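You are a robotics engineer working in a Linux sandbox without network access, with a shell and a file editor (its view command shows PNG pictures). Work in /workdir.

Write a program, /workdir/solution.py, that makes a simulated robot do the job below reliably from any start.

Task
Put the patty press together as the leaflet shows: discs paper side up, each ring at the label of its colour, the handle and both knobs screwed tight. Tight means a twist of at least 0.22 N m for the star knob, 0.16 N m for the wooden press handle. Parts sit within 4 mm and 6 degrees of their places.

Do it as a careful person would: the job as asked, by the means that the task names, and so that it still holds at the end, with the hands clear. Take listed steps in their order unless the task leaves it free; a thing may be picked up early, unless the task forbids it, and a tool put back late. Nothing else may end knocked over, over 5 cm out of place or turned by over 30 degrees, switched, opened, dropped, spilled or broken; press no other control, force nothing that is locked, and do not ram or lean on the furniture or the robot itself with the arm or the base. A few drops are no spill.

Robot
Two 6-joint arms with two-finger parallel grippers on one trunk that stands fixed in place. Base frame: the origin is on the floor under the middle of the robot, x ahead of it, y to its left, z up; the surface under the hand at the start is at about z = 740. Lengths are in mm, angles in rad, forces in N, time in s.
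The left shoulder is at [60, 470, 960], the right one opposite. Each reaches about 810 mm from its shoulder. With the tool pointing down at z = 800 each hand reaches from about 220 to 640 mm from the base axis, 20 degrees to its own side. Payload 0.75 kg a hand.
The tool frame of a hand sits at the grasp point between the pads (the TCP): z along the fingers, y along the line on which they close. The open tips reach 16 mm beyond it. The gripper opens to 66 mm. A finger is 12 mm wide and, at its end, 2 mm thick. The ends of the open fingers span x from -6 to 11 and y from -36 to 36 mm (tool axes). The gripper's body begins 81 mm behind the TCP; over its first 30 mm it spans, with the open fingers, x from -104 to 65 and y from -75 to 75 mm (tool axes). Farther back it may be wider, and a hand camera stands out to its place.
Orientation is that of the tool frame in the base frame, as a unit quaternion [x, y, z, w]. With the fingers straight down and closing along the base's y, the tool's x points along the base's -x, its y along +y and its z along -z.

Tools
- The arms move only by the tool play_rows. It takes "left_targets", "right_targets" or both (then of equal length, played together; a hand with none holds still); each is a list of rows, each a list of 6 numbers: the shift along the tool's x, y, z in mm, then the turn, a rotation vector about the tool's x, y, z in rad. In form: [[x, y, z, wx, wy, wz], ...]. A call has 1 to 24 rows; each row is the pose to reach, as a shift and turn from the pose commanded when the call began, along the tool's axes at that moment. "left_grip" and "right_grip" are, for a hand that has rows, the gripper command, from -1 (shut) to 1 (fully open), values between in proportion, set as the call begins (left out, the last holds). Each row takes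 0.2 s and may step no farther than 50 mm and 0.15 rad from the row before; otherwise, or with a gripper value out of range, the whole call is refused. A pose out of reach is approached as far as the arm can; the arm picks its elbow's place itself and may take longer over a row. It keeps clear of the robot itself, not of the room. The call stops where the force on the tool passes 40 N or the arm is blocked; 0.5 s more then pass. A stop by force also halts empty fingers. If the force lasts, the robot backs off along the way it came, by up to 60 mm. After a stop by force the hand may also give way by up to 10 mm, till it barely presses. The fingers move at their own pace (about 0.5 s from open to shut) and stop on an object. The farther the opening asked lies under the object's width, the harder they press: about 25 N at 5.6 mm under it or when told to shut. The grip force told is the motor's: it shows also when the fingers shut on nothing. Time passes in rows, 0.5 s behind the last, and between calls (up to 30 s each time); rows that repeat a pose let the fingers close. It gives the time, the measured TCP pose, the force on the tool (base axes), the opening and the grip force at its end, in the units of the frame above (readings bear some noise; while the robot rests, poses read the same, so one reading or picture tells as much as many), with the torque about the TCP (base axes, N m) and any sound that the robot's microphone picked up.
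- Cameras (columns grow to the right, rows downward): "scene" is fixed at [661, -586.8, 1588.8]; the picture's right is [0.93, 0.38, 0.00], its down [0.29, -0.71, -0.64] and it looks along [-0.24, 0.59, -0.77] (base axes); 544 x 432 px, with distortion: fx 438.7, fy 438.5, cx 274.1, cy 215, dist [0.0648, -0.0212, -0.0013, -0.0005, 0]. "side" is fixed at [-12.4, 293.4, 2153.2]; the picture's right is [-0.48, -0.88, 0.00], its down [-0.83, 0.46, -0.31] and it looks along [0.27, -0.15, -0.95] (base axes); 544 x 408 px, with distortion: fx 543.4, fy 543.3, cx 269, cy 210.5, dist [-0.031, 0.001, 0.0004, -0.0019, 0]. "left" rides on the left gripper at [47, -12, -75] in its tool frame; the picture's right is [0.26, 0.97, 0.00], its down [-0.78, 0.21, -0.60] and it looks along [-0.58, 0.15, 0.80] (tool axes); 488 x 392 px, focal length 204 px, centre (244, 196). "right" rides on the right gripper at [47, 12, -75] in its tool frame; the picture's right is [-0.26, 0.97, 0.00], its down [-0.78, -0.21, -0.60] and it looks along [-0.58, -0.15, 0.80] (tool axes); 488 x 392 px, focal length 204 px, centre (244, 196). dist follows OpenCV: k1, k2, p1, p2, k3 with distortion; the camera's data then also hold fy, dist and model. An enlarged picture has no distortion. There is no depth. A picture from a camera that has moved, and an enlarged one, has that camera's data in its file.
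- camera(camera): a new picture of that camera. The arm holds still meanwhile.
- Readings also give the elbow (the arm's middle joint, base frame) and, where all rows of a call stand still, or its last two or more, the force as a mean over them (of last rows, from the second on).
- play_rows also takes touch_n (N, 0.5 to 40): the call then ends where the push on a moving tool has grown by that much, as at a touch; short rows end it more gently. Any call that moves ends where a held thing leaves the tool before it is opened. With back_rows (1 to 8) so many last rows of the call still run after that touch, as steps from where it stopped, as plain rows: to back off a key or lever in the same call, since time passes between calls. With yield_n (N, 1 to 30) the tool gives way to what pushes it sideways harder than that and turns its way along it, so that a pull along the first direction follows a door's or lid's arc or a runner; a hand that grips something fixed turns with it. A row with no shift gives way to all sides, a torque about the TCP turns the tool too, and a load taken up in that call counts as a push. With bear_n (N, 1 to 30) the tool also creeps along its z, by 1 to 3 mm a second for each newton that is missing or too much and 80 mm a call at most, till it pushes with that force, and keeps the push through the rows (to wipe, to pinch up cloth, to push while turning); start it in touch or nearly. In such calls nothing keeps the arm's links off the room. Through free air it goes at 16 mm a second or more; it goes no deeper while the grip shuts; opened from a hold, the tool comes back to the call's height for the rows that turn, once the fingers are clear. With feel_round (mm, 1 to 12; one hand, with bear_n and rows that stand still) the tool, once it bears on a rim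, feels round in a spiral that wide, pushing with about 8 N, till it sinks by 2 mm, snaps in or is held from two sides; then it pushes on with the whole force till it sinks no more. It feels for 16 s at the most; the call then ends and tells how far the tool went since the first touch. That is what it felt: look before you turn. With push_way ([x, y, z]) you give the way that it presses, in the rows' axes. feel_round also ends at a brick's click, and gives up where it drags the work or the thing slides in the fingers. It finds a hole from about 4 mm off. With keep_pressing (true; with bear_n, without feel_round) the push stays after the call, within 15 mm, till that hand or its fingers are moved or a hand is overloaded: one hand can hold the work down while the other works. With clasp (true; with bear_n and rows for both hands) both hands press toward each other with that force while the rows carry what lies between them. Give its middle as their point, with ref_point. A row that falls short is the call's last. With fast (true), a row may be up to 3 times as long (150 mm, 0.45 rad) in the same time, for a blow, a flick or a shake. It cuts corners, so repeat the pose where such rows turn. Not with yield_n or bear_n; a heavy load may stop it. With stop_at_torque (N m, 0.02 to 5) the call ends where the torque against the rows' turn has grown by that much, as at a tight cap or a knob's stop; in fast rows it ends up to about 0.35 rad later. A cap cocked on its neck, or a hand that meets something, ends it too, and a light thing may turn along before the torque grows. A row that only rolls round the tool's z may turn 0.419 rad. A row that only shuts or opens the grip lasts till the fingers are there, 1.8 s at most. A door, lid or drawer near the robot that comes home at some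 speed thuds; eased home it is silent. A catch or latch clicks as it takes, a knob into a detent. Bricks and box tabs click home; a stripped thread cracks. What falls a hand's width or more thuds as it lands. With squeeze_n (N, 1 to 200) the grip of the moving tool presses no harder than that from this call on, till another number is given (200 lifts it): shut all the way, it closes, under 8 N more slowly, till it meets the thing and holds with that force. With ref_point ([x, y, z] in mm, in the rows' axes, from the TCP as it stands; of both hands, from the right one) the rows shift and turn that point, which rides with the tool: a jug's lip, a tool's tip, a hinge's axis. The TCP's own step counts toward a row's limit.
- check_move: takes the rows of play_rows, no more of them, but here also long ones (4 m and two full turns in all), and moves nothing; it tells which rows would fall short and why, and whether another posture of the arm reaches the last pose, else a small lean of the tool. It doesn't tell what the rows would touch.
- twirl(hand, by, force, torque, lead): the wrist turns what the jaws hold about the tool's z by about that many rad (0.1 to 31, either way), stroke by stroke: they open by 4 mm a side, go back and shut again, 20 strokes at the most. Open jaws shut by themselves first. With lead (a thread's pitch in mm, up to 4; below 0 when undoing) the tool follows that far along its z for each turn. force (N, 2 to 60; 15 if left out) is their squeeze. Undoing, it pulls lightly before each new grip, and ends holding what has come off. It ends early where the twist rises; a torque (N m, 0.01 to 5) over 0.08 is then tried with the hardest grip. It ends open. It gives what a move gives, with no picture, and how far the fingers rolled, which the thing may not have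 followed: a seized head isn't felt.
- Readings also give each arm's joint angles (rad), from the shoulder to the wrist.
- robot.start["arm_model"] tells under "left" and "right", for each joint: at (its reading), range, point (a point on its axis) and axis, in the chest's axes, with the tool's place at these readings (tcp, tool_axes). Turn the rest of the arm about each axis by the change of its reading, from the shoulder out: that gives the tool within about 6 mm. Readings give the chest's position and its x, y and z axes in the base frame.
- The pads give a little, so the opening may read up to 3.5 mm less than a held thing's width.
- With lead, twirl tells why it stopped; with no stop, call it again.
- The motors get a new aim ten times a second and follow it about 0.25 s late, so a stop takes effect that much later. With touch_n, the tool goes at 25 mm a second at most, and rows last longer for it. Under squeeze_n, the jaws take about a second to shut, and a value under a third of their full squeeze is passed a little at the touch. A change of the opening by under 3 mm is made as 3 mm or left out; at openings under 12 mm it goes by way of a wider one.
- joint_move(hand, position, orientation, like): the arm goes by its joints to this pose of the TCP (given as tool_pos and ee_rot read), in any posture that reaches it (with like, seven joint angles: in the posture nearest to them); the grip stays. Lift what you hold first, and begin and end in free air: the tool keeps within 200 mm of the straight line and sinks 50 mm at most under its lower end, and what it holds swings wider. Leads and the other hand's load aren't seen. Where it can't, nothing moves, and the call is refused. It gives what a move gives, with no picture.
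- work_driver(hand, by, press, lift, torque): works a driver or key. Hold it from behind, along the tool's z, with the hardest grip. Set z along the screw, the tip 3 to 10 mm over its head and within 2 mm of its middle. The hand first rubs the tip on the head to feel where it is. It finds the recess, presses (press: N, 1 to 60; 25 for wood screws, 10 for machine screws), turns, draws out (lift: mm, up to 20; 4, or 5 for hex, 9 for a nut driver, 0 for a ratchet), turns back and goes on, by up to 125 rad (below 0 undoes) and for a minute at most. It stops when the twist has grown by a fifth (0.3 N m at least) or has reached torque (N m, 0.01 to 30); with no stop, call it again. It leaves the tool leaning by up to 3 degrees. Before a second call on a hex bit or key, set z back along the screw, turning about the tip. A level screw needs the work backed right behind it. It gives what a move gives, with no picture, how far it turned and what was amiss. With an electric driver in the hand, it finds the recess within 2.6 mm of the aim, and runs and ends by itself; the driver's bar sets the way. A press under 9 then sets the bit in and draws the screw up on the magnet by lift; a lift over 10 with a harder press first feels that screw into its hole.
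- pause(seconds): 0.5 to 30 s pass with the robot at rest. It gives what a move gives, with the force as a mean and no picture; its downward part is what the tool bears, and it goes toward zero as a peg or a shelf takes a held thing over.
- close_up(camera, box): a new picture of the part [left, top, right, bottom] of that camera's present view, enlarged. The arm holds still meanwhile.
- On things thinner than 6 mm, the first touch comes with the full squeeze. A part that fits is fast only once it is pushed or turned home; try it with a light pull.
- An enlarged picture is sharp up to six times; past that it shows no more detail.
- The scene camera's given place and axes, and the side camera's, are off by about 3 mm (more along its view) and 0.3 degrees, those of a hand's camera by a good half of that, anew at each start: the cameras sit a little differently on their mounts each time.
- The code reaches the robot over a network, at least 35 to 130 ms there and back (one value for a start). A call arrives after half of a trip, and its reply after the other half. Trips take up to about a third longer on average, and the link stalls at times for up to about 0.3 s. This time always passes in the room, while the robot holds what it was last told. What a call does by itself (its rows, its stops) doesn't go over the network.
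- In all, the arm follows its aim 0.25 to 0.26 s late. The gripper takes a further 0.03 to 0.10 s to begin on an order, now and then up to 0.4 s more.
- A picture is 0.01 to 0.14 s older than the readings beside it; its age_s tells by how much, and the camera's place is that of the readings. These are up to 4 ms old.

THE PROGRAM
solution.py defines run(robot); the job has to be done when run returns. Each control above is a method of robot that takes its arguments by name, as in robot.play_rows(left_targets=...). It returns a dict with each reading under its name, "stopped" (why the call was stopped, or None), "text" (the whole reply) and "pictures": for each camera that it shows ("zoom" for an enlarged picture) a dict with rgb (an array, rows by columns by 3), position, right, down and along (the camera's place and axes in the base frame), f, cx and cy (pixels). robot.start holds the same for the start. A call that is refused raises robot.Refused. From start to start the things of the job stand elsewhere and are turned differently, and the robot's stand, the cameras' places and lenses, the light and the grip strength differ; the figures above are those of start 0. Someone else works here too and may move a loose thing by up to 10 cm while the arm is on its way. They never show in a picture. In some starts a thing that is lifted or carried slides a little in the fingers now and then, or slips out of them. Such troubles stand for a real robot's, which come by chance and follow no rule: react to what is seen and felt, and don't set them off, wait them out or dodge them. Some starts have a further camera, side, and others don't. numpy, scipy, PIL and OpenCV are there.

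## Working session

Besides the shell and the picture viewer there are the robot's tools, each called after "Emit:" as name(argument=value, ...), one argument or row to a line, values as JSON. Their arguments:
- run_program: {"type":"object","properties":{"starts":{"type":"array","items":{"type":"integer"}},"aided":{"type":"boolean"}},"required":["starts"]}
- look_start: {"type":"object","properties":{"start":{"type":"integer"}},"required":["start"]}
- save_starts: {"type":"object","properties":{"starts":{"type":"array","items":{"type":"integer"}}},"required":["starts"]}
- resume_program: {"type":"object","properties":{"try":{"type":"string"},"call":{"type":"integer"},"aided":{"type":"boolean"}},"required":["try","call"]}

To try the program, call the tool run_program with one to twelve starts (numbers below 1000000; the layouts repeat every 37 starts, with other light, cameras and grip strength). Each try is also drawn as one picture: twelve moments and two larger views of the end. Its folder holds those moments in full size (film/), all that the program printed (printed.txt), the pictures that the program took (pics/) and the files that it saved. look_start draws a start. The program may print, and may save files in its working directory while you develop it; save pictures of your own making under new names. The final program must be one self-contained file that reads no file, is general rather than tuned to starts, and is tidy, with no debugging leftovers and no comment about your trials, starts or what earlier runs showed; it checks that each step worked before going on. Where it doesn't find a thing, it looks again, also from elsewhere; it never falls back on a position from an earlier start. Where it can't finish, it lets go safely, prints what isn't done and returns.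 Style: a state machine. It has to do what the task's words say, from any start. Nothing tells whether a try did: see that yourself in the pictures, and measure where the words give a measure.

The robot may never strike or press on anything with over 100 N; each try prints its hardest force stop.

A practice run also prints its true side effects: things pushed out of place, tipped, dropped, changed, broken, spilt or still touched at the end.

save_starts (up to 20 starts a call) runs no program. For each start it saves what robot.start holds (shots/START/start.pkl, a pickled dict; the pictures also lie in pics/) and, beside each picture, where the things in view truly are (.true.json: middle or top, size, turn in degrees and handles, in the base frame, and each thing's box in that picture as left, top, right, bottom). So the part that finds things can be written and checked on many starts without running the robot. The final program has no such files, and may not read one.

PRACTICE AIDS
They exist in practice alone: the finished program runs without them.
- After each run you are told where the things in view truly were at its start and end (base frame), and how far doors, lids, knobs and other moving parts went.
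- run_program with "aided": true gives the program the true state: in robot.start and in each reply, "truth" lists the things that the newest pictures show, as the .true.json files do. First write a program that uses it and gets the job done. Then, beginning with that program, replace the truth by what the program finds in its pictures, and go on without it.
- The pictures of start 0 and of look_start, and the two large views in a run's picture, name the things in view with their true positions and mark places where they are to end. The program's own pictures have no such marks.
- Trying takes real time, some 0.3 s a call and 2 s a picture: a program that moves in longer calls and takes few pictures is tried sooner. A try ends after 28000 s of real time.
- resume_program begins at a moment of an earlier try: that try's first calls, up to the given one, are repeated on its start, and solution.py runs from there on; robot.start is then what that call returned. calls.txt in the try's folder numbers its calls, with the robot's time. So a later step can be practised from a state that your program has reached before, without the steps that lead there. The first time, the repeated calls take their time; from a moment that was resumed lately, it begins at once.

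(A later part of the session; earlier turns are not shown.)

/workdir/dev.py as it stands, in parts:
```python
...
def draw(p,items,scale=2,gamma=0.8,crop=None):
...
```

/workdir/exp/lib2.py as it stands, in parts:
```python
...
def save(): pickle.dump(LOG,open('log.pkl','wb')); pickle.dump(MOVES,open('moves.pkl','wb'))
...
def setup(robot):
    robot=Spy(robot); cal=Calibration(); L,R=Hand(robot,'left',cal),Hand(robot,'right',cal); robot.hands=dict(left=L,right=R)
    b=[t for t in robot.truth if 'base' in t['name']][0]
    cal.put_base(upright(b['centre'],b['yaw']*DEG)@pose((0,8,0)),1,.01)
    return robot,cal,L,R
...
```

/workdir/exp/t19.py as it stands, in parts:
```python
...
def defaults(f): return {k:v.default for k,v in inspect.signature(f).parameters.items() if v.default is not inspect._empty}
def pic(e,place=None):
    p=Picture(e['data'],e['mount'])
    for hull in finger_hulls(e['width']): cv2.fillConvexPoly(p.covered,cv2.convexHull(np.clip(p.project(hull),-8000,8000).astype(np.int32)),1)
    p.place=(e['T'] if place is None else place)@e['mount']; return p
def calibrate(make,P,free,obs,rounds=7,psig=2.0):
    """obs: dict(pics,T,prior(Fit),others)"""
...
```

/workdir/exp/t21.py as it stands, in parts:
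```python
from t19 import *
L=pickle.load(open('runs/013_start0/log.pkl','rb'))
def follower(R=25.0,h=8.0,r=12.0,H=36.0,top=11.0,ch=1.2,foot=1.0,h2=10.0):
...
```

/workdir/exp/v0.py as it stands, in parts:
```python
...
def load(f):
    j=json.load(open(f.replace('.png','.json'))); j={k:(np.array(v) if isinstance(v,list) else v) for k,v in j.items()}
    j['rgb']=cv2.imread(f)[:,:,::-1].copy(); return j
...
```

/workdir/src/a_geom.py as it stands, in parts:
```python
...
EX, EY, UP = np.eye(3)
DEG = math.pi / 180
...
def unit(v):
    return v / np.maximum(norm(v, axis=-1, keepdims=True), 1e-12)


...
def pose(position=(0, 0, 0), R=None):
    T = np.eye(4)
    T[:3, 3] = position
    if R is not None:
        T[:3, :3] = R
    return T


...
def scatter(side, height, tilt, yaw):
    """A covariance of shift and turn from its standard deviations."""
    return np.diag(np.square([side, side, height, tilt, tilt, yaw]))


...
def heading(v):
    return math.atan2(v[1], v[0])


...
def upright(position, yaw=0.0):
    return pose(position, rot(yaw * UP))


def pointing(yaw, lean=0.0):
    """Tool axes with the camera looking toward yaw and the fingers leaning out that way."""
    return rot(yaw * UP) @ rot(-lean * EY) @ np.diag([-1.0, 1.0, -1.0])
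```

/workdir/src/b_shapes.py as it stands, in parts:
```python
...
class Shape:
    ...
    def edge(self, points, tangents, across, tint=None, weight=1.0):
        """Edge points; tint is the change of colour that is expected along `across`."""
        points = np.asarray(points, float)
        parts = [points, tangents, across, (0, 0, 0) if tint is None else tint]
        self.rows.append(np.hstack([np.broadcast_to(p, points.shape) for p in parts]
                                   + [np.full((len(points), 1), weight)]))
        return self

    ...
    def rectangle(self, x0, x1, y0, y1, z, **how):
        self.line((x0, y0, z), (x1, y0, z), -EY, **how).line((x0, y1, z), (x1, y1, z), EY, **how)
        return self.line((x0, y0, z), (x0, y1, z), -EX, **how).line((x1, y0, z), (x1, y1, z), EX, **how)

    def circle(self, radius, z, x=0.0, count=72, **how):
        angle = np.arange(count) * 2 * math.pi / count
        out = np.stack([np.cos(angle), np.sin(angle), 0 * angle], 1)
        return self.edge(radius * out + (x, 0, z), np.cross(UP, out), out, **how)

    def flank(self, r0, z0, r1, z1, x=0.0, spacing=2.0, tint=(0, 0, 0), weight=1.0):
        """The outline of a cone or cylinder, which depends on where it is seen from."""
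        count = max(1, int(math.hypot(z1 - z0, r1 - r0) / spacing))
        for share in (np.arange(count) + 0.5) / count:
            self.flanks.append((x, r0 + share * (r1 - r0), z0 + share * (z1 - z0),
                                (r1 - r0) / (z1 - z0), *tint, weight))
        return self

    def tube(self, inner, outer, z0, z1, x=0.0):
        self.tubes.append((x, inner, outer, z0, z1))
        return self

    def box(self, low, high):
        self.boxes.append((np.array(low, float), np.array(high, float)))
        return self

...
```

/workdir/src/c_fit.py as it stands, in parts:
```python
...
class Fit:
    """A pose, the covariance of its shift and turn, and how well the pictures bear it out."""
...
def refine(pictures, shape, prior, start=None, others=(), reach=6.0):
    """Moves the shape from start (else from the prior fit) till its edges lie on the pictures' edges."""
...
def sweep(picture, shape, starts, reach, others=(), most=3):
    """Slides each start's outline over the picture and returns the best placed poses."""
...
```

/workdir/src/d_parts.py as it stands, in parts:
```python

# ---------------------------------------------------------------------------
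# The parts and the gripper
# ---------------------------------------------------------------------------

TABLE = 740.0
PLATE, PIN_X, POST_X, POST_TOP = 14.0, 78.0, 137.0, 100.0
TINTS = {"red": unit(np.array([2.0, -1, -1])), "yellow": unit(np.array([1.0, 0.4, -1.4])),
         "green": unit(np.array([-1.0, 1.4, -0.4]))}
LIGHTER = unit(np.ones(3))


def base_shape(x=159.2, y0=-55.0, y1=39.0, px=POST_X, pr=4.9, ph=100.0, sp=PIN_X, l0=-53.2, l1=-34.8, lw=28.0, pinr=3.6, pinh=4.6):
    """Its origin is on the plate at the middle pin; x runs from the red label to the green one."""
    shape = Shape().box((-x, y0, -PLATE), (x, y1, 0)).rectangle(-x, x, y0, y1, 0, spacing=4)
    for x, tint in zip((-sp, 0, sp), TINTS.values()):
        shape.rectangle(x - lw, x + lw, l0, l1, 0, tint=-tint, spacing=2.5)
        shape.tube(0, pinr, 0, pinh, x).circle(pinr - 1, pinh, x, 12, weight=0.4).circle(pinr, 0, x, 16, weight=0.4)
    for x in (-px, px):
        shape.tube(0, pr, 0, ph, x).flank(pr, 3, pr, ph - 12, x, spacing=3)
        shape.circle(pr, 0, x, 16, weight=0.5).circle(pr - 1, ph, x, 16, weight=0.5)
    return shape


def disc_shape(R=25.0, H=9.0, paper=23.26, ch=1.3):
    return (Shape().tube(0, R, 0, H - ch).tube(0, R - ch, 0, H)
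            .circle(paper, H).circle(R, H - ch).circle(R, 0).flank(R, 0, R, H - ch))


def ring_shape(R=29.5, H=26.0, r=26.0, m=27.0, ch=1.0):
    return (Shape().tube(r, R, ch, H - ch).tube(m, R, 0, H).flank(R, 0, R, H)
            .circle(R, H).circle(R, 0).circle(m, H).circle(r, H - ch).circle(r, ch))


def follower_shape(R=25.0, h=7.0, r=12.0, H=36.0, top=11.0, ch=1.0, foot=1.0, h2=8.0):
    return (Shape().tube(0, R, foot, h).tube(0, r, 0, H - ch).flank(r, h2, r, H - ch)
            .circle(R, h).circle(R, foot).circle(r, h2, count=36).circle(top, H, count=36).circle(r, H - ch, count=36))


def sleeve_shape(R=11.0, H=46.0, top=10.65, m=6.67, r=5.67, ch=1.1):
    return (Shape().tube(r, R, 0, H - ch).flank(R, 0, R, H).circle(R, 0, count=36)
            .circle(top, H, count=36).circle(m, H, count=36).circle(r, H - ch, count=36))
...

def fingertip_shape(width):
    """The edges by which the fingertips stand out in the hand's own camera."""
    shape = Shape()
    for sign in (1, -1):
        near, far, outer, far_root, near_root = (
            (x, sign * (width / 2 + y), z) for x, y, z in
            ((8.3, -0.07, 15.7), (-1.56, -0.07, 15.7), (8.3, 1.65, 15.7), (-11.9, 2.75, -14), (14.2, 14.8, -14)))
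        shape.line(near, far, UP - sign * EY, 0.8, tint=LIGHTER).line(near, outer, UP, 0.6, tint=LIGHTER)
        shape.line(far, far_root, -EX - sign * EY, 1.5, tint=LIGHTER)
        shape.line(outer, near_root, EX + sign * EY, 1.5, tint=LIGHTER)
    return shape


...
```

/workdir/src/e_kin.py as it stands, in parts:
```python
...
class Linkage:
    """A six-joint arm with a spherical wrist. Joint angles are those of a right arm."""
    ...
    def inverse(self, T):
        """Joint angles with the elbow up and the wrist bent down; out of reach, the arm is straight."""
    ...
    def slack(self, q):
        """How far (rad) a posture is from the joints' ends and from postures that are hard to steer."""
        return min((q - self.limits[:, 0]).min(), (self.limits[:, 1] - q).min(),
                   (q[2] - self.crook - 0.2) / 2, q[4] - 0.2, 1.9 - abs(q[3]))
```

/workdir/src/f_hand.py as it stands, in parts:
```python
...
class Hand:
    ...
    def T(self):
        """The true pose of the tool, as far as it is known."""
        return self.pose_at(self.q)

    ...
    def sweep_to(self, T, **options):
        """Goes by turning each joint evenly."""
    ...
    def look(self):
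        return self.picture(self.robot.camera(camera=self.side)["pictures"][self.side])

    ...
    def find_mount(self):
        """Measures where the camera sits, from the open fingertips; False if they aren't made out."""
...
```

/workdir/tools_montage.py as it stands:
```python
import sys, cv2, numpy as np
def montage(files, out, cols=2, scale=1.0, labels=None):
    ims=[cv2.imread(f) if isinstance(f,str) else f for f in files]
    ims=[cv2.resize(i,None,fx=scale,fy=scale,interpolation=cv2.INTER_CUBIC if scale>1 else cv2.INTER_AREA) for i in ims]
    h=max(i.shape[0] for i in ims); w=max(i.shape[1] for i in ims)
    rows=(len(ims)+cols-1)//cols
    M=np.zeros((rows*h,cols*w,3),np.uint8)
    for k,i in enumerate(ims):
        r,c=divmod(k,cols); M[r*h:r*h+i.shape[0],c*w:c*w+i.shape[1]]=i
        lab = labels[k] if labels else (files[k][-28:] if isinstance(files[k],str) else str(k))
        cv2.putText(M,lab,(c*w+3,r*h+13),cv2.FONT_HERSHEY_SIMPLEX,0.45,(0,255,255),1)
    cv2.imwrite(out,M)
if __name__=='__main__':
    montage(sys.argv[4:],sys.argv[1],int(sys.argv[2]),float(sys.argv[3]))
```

View /workdir/tmp/m.png

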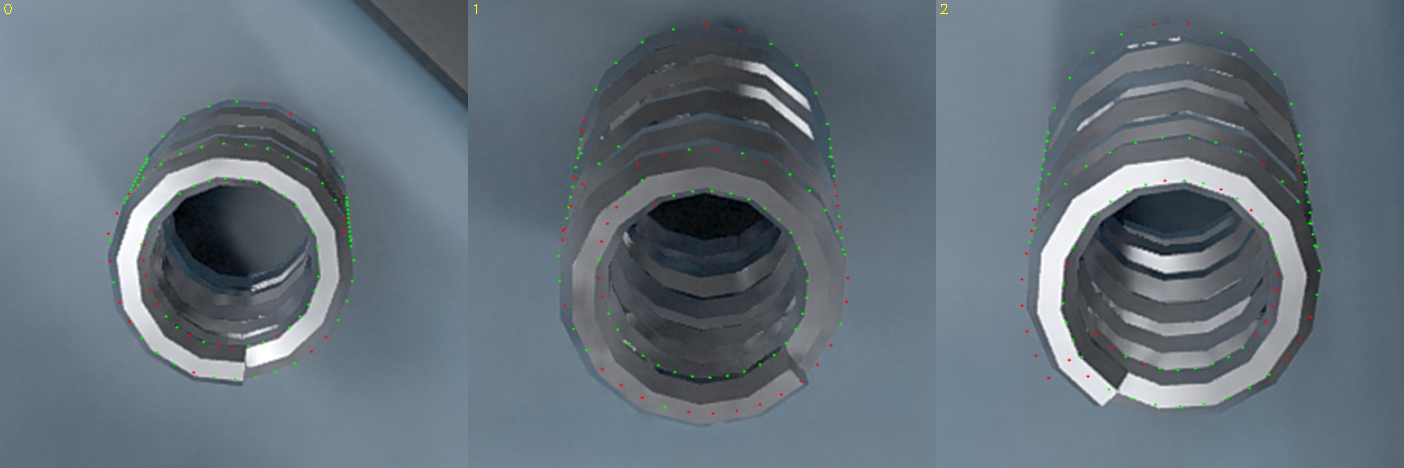

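```bash
cd /workdir; cat > exp/t22.py <<'E'
from t19 import *
L=pickle.load(open('runs/013_start0/log.pkl','rb'))
def spring(m=7.8,w=1.3,H=30.0,pitch=2.6,Ro=9.2):
    s=Shape().tube(7.2,8.6,0,26)
    a=-(np.arange(36)+.5)*10*DEG; out=np.stack([np.cos(a),np.sin(a),0*a],1); z=(H+a*pitch/2/np.pi)[:,None]*UP; t=np.cross(UP,out)
    for rr,dz in ((m-w,-1.1),(m-w/2,0),(m+w/2,0),(m+w,-1.1)): s.edge((rr*out+z+dz*UP),t,out)
    s.flank(Ro,1,Ro,26,weight=.6).circle(Ro,1.3,count=24,weight=.6)
    return s
out=[]
obs=[]; es=[e for e in L if e['tag']=='spring' and e['data']['f']>400]
for e in es:
    pics=[pic(e)]; S=spring(); s=upright((274,-159,740),51*DEG)
    c=sweep(pics[0],S,[s],40,most=5); f=max([refine(pics,S,Fit(s,scatter(3,2,.008,.1)),T,reach=5) for T in c],key=lambda f:f.support)
    obs.append(dict(pics=pics,T=f.T,prior=Fit(s,scatter(3,1,.008,.1)),reach=4))
P=calibrate(spring,defaults(spring),['m','w','H','pitch','Ro'],obs,psig=1.0)
for o in obs: print('   ',o['T'][:3,3],o['T'][:3,2]*57,heading(o['T'][:,0])/DEG)
out+=[draw(o['pics'][0],[(spring(**P),o['T'])],2,.6,crop=520) for o in obs]
for o in obs:
  for PP in (P,{**P,'pitch':0,'H':P['H']-P['pitch']/2}):
    S=spring(**PP); pics=o['pics']; fs=[]
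    for a in range(0,360,60):
        s=upright((274,-159,740),a*DEG); c=sweep(pics[0],S,[s],40,most=2); fs.append(max([refine(pics,S,Fit(s,scatter(3,1,.008,.3)),T,reach=5) for T in c],key=lambda f:f.support))
    print([(round(float(f.support),2),np.round(f.T[:3,3]-o['T'][:3,3],1).tolist()) for f in fs])
montage(out,'tmp/m.png',3,0.9)
E
./py exp/t22.py
```

```text
{'m': '7.60±0.04', 'w': '1.51±0.01', 'H': '29.58±0.32', 'pitch': '2.80±0.11', 'Ro': '9.26±0.04'} support [0.88, 0.77, 0.79]
    [ 273.25 -158.59  739.38] [ 0.3  0.  57. ] 51.00805076148083
    [ 274.05 -158.47  739.85] [ 0.68 -0.42 56.99] 50.98687114706589
    [ 273.28 -157.99  741.12] [ 0.17 -0.04 57.  ] 50.97976518731001
[(0.78, [0.0, 0.0, -0.3]), (0.84, [0.0, 0.0, 0.1]), (0.77, [0.0, 0.0, 0.5]), (0.72, [0.1, 0.0, 0.9]), (0.58, [-0.0, -0.0, 0.3]), (0.67, [0.0, 0.0, -0.2])]
[(0.74, [0.0, -0.0, 0.7]), (0.74, [0.0, -0.0, 0.7]), (0.74, [0.0, -0.0, 0.7]), (0.74, [0.0, -0.0, 0.7]), (0.74, [0.0, -0.0, 0.7]), (0.74, [0.0, -0.0, 0.7])]
[(0.71, [0.1, -0.0, -0.7]), (0.76, [-0.0, -0.0, 0.1]), (0.73, [0.3, -0.3, 0.2]), (0.63, [0.3, -0.2, 0.7]), (0.52, [0.2, -0.1, -1.4]), (0.62, [0.2, -0.1, -1.4])]
[(0.66, [-0.4, -0.1, 2.0]), (0.66, [-0.4, -0.1, 2.0]), (0.66, [-0.4, -0.1, 2.0]), (0.66, [-0.4, -0.1, 2.0]), (0.66, [-0.4, -0.1, 2.0]), (0.66, [-0.4, -0.1, 2.0])]
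[(0.72, [0.0, 0.1, -0.5]), (0.8, [-0.0, 0.0, 0.1]), (0.79, [-0.0, -0.1, 0.6]), (0.7, [-0.0, 0.0, 0.4]), (0.56, [-0.0, -0.1, -1.3]), (0.71, [0.0, 0.2, -1.1])]
[(0.61, [0.1, 0.2, -1.2]), (0.63, [0.1, 0.2, -0.6]), (0.63, [0.1, 0.2, -0.6]), (0.61, [0.1, 0.2, -1.2]), (0.61, [0.1, 0.2, -1.2]), (0.61, [0.1, 0.2, -1.2])]
```

View /workdir/tmp/m.png

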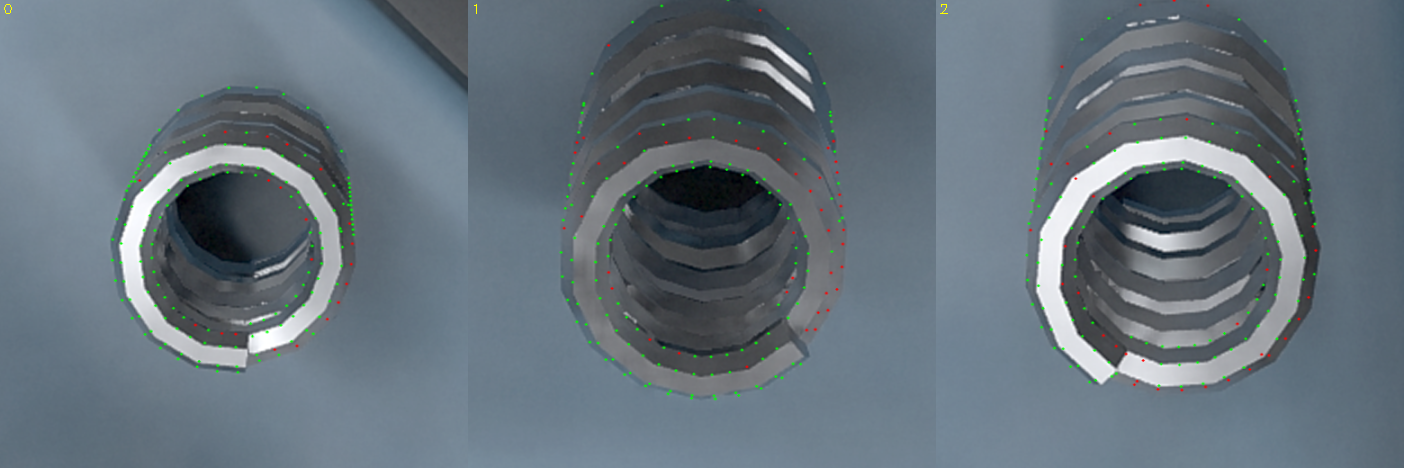

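```bash
cd /workdir; python3 - <<'E'
s=open('src/d_parts.py').read()
tail=s[s.index("def fingertip_shape"):]
head='''
# ---------------------------------------------------------------------------
# The parts, the leaflet and the gripper
# ---------------------------------------------------------------------------

TABLE = 740.0
PLATE, PIN_X, PIN_TOP, POST_X, POST_TOP = 14.0, 78.0, 4.6, 137.0, 100.0
TINTS = {"red": unit(np.array([2.0, -1, -1])), "yellow": unit(np.array([1.0, 0.4, -1.4])),
         "green": unit(np.array([-1.0, 1.4, -0.4]))}
LIGHTER = unit(np.ones(3))
LABEL_X, LABEL_Y = dict(zip(TINTS, (-PIN_X, 0.0, PIN_X))), -44.0


def base_shape():
    """Its origin is on the plate at the middle pin; x runs from the red label to the green one."""
    shape = Shape().box((-159.2, -55, -PLATE), (159.2, 39, 0)).rectangle(-159.2, 159.2, -55, 39, 0, spacing=4)
    for colour, x in LABEL_X.items():
        shape.rectangle(x - 28, x + 28, LABEL_Y - 9.2, LABEL_Y + 9.2, 0, tint=-TINTS[colour], spacing=2.5)
        shape.tube(0, 3.6, 0, PIN_TOP, x).circle(2.6, PIN_TOP, x, 12, weight=0.4).circle(3.6, 0, x, 16, weight=0.4)
    for x in (-POST_X, POST_X):
        shape.tube(0, 4.9, 0, POST_TOP, x).flank(4.9, 3, 4.9, POST_TOP - 12, x, spacing=3)
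        shape.circle(4.9, 0, x, 16, weight=0.5).circle(3.9, POST_TOP, x, 16, weight=0.5)
    return shape


def disc_shape():
    return (Shape().tube(0, 25, 0, 7.7).tube(0, 23.7, 0, 9).flank(25, 0, 25, 7.7)
            .circle(23.25, 9).circle(25, 7.7).circle(25, 0))


def ring_shape():
    return (Shape().tube(26, 29.5, 1, 25).tube(27, 29.5, 0, 26).flank(29.5, 0, 29.5, 26)
            .circle(29.5, 26).circle(29.5, 0).circle(27, 26).circle(26, 25).circle(26, 1))


def follower_shape():
    return (Shape().tube(0, 24.8, 0, 8.8).tube(0, 11.9, 0, 35).tube(0, 10.9, 0, 36)
            .flank(25, 1.2, 25, 9).flank(11.9, 11, 11.9, 35).circle(25, 9).circle(25, 1.2)
            .circle(11.9, 11, count=36).circle(11.9, 35, count=36).circle(10.9, 36, count=36))


def sleeve_shape():
    return (Shape().tube(5.65, 11, 0, 45.1).tube(6.65, 11, 0, 46).flank(11, 0, 11, 46).circle(11, 0, count=36)
            .circle(10.95, 46, count=36).circle(6.65, 46, count=36).circle(5.65, 45.1, count=36))


def spring_shape():
    """The wire ends on its x axis."""
    shape = Shape().tube(7.2, 8.9, 0, 26).flank(9.2, 1, 9.2, 26, weight=0.6).circle(9.2, 1.3, count=24, weight=0.6)
    angle = -(np.arange(36)[:, None] + 0.5) * 10 * DEG
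    out = np.hstack([np.cos(angle), np.sin(angle), 0 * angle])
    for radius, z in ((6.1, 28.7), (6.85, 29.8), (8.35, 29.8), (9.1, 28.7)):
        shape.edge(radius * out + (z + 0.5 * angle) * UP, np.cross(UP, out), out)
    return shape


def knob_shape():
    """A lobe lies on its x axis."""
    shape = Shape().tube(0, 16.2, 9, 20.8).tube(0, 13.6, 9, 24).tube(0, 8, 0, 9)
    angle = np.arange(72)[:, None] * 5 * DEG
    out = np.hstack([np.cos(angle), np.sin(angle), 0 * angle])
    for mean, wave, z in ((14.8, 1.2, 24), (17.6, 1.4, 20.8), (17.6, 1.4, 9)):
        radius = mean + wave * np.cos(6 * angle)
        shape.edge(radius * out + z * UP, unit(radius * np.cross(UP, out) - 6 * wave * np.sin(6 * angle) * out), out)
    return shape


def handle_shape():
    """Its origin is at the narrow end, where the thread is."""
    profile = [(13.12, 0), (13.15, 16.3), (17.17, 26.4), (18.2, 36.5), (16.2, 44.6), (9.0, 48.7)]
    shape = Shape().circle(5.2, 0, count=16).circle(*profile[0], count=36).circle(*profile[-1], count=24)
    shape.circle(*profile[-2], count=36, weight=0.5)
    for low, high in zip(profile, profile[1:]):
        shape.flank(*low, *high, spacing=1.5)
        radii, heights = np.linspace(low, high, 4).T
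        for k in range(3):
            shape.tube(0, radii[k:k + 2].min(), *heights[k:k + 2])
    return shape


def bar_shape(x=155.0, y=17.0, H=12.0, hx=POST_X, r=6.25, sr=4.0, sh=24.0):
    shape = Shape().box((-x, -y, 0), (x, y, H)).rectangle(-x, x, -y, y, H).rectangle(-x, x, -y, y, 0, weight=0.5)
    shape.circle(r, H, -hx, 36).circle(r, H, hx, 36)
    return shape.tube(0, sr, H, sh).flank(sr, H, sr, sh - 1).circle(sr - 0.5, sh, count=16).circle(sr, H, count=16)


'''
open('src/d_parts.py','w').write(head+tail)
E
cat > exp/e10.py <<'E'
def run(robot):
    robot,cal,L,R=setup(robot); robot.tag='survey'
    try:
        for h,g in ((R,-1),(L,1)): h.sweep_to(pose((310,480*g,1020),pointing(0)))
        robot.camera(camera='scene')
        for h,g in ((L,1),(R,-1)):
            for k,(x,y,z,yaw,lean) in enumerate(((390,470,970,0,-20),(420,270,970,-20,-18),(400,120,960,-42,-5),(360,170,960,-15,18))):
                h.sweep_to(pose((x,y*g,z),pointing(yaw*g*DEG,lean*DEG)))
                if k==0: print(h.find_mount(),end=' ')
                h.look()
            h.sweep_to(pose((310,480*g,1020),pointing(0)))
    finally: save(); pickle.dump({k:v for k,v in robot.start.items() if k!='pictures'},open('start.pkl','wb'))
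E
./mkexp exp/e10.py; ./py -c "
from dev import *
s=pickle.load(open('shots/0/start.pkl','rb')); l=Linkage(s,'right'); print(l.shoulder,l.upper,l.fore,l.hand,l.crook,l.limits)
for x,y,z,yaw,lean in ((390,470,970,0,-20),(420,270,970,-20,-18),(400,120,960,-42,-5),(360,170,960,-15,18)):
    q=l.inverse(pose((x,-y,z),pointing(-yaw*DEG,lean*DEG))); print(q,l.slack(q))
"
```

```text
[  60.1 -469.9  960.1] 305.86405476943503 299.9260908957405 199.723458812429 0.19610643854970977 [[-3.05  3.05]
 [-1.82  1.22]
 [ 0.03  3.11]
 [-3.05  3.05]
 [-1.83  2.2 ]
 [-3.05  3.05]]
[-0.    0.18  1.69 -0.    1.62 -0.  ] 0.5746821698621938
[0.49 0.42 1.32 0.04 1.72 0.14] 0.46007066167151134
[0.8  0.54 1.12 0.01 1.57 0.06] 0.35967010288095225
[ 0.87  0.1   1.82 -0.21  0.97  0.71] 0.7102488095579416
```

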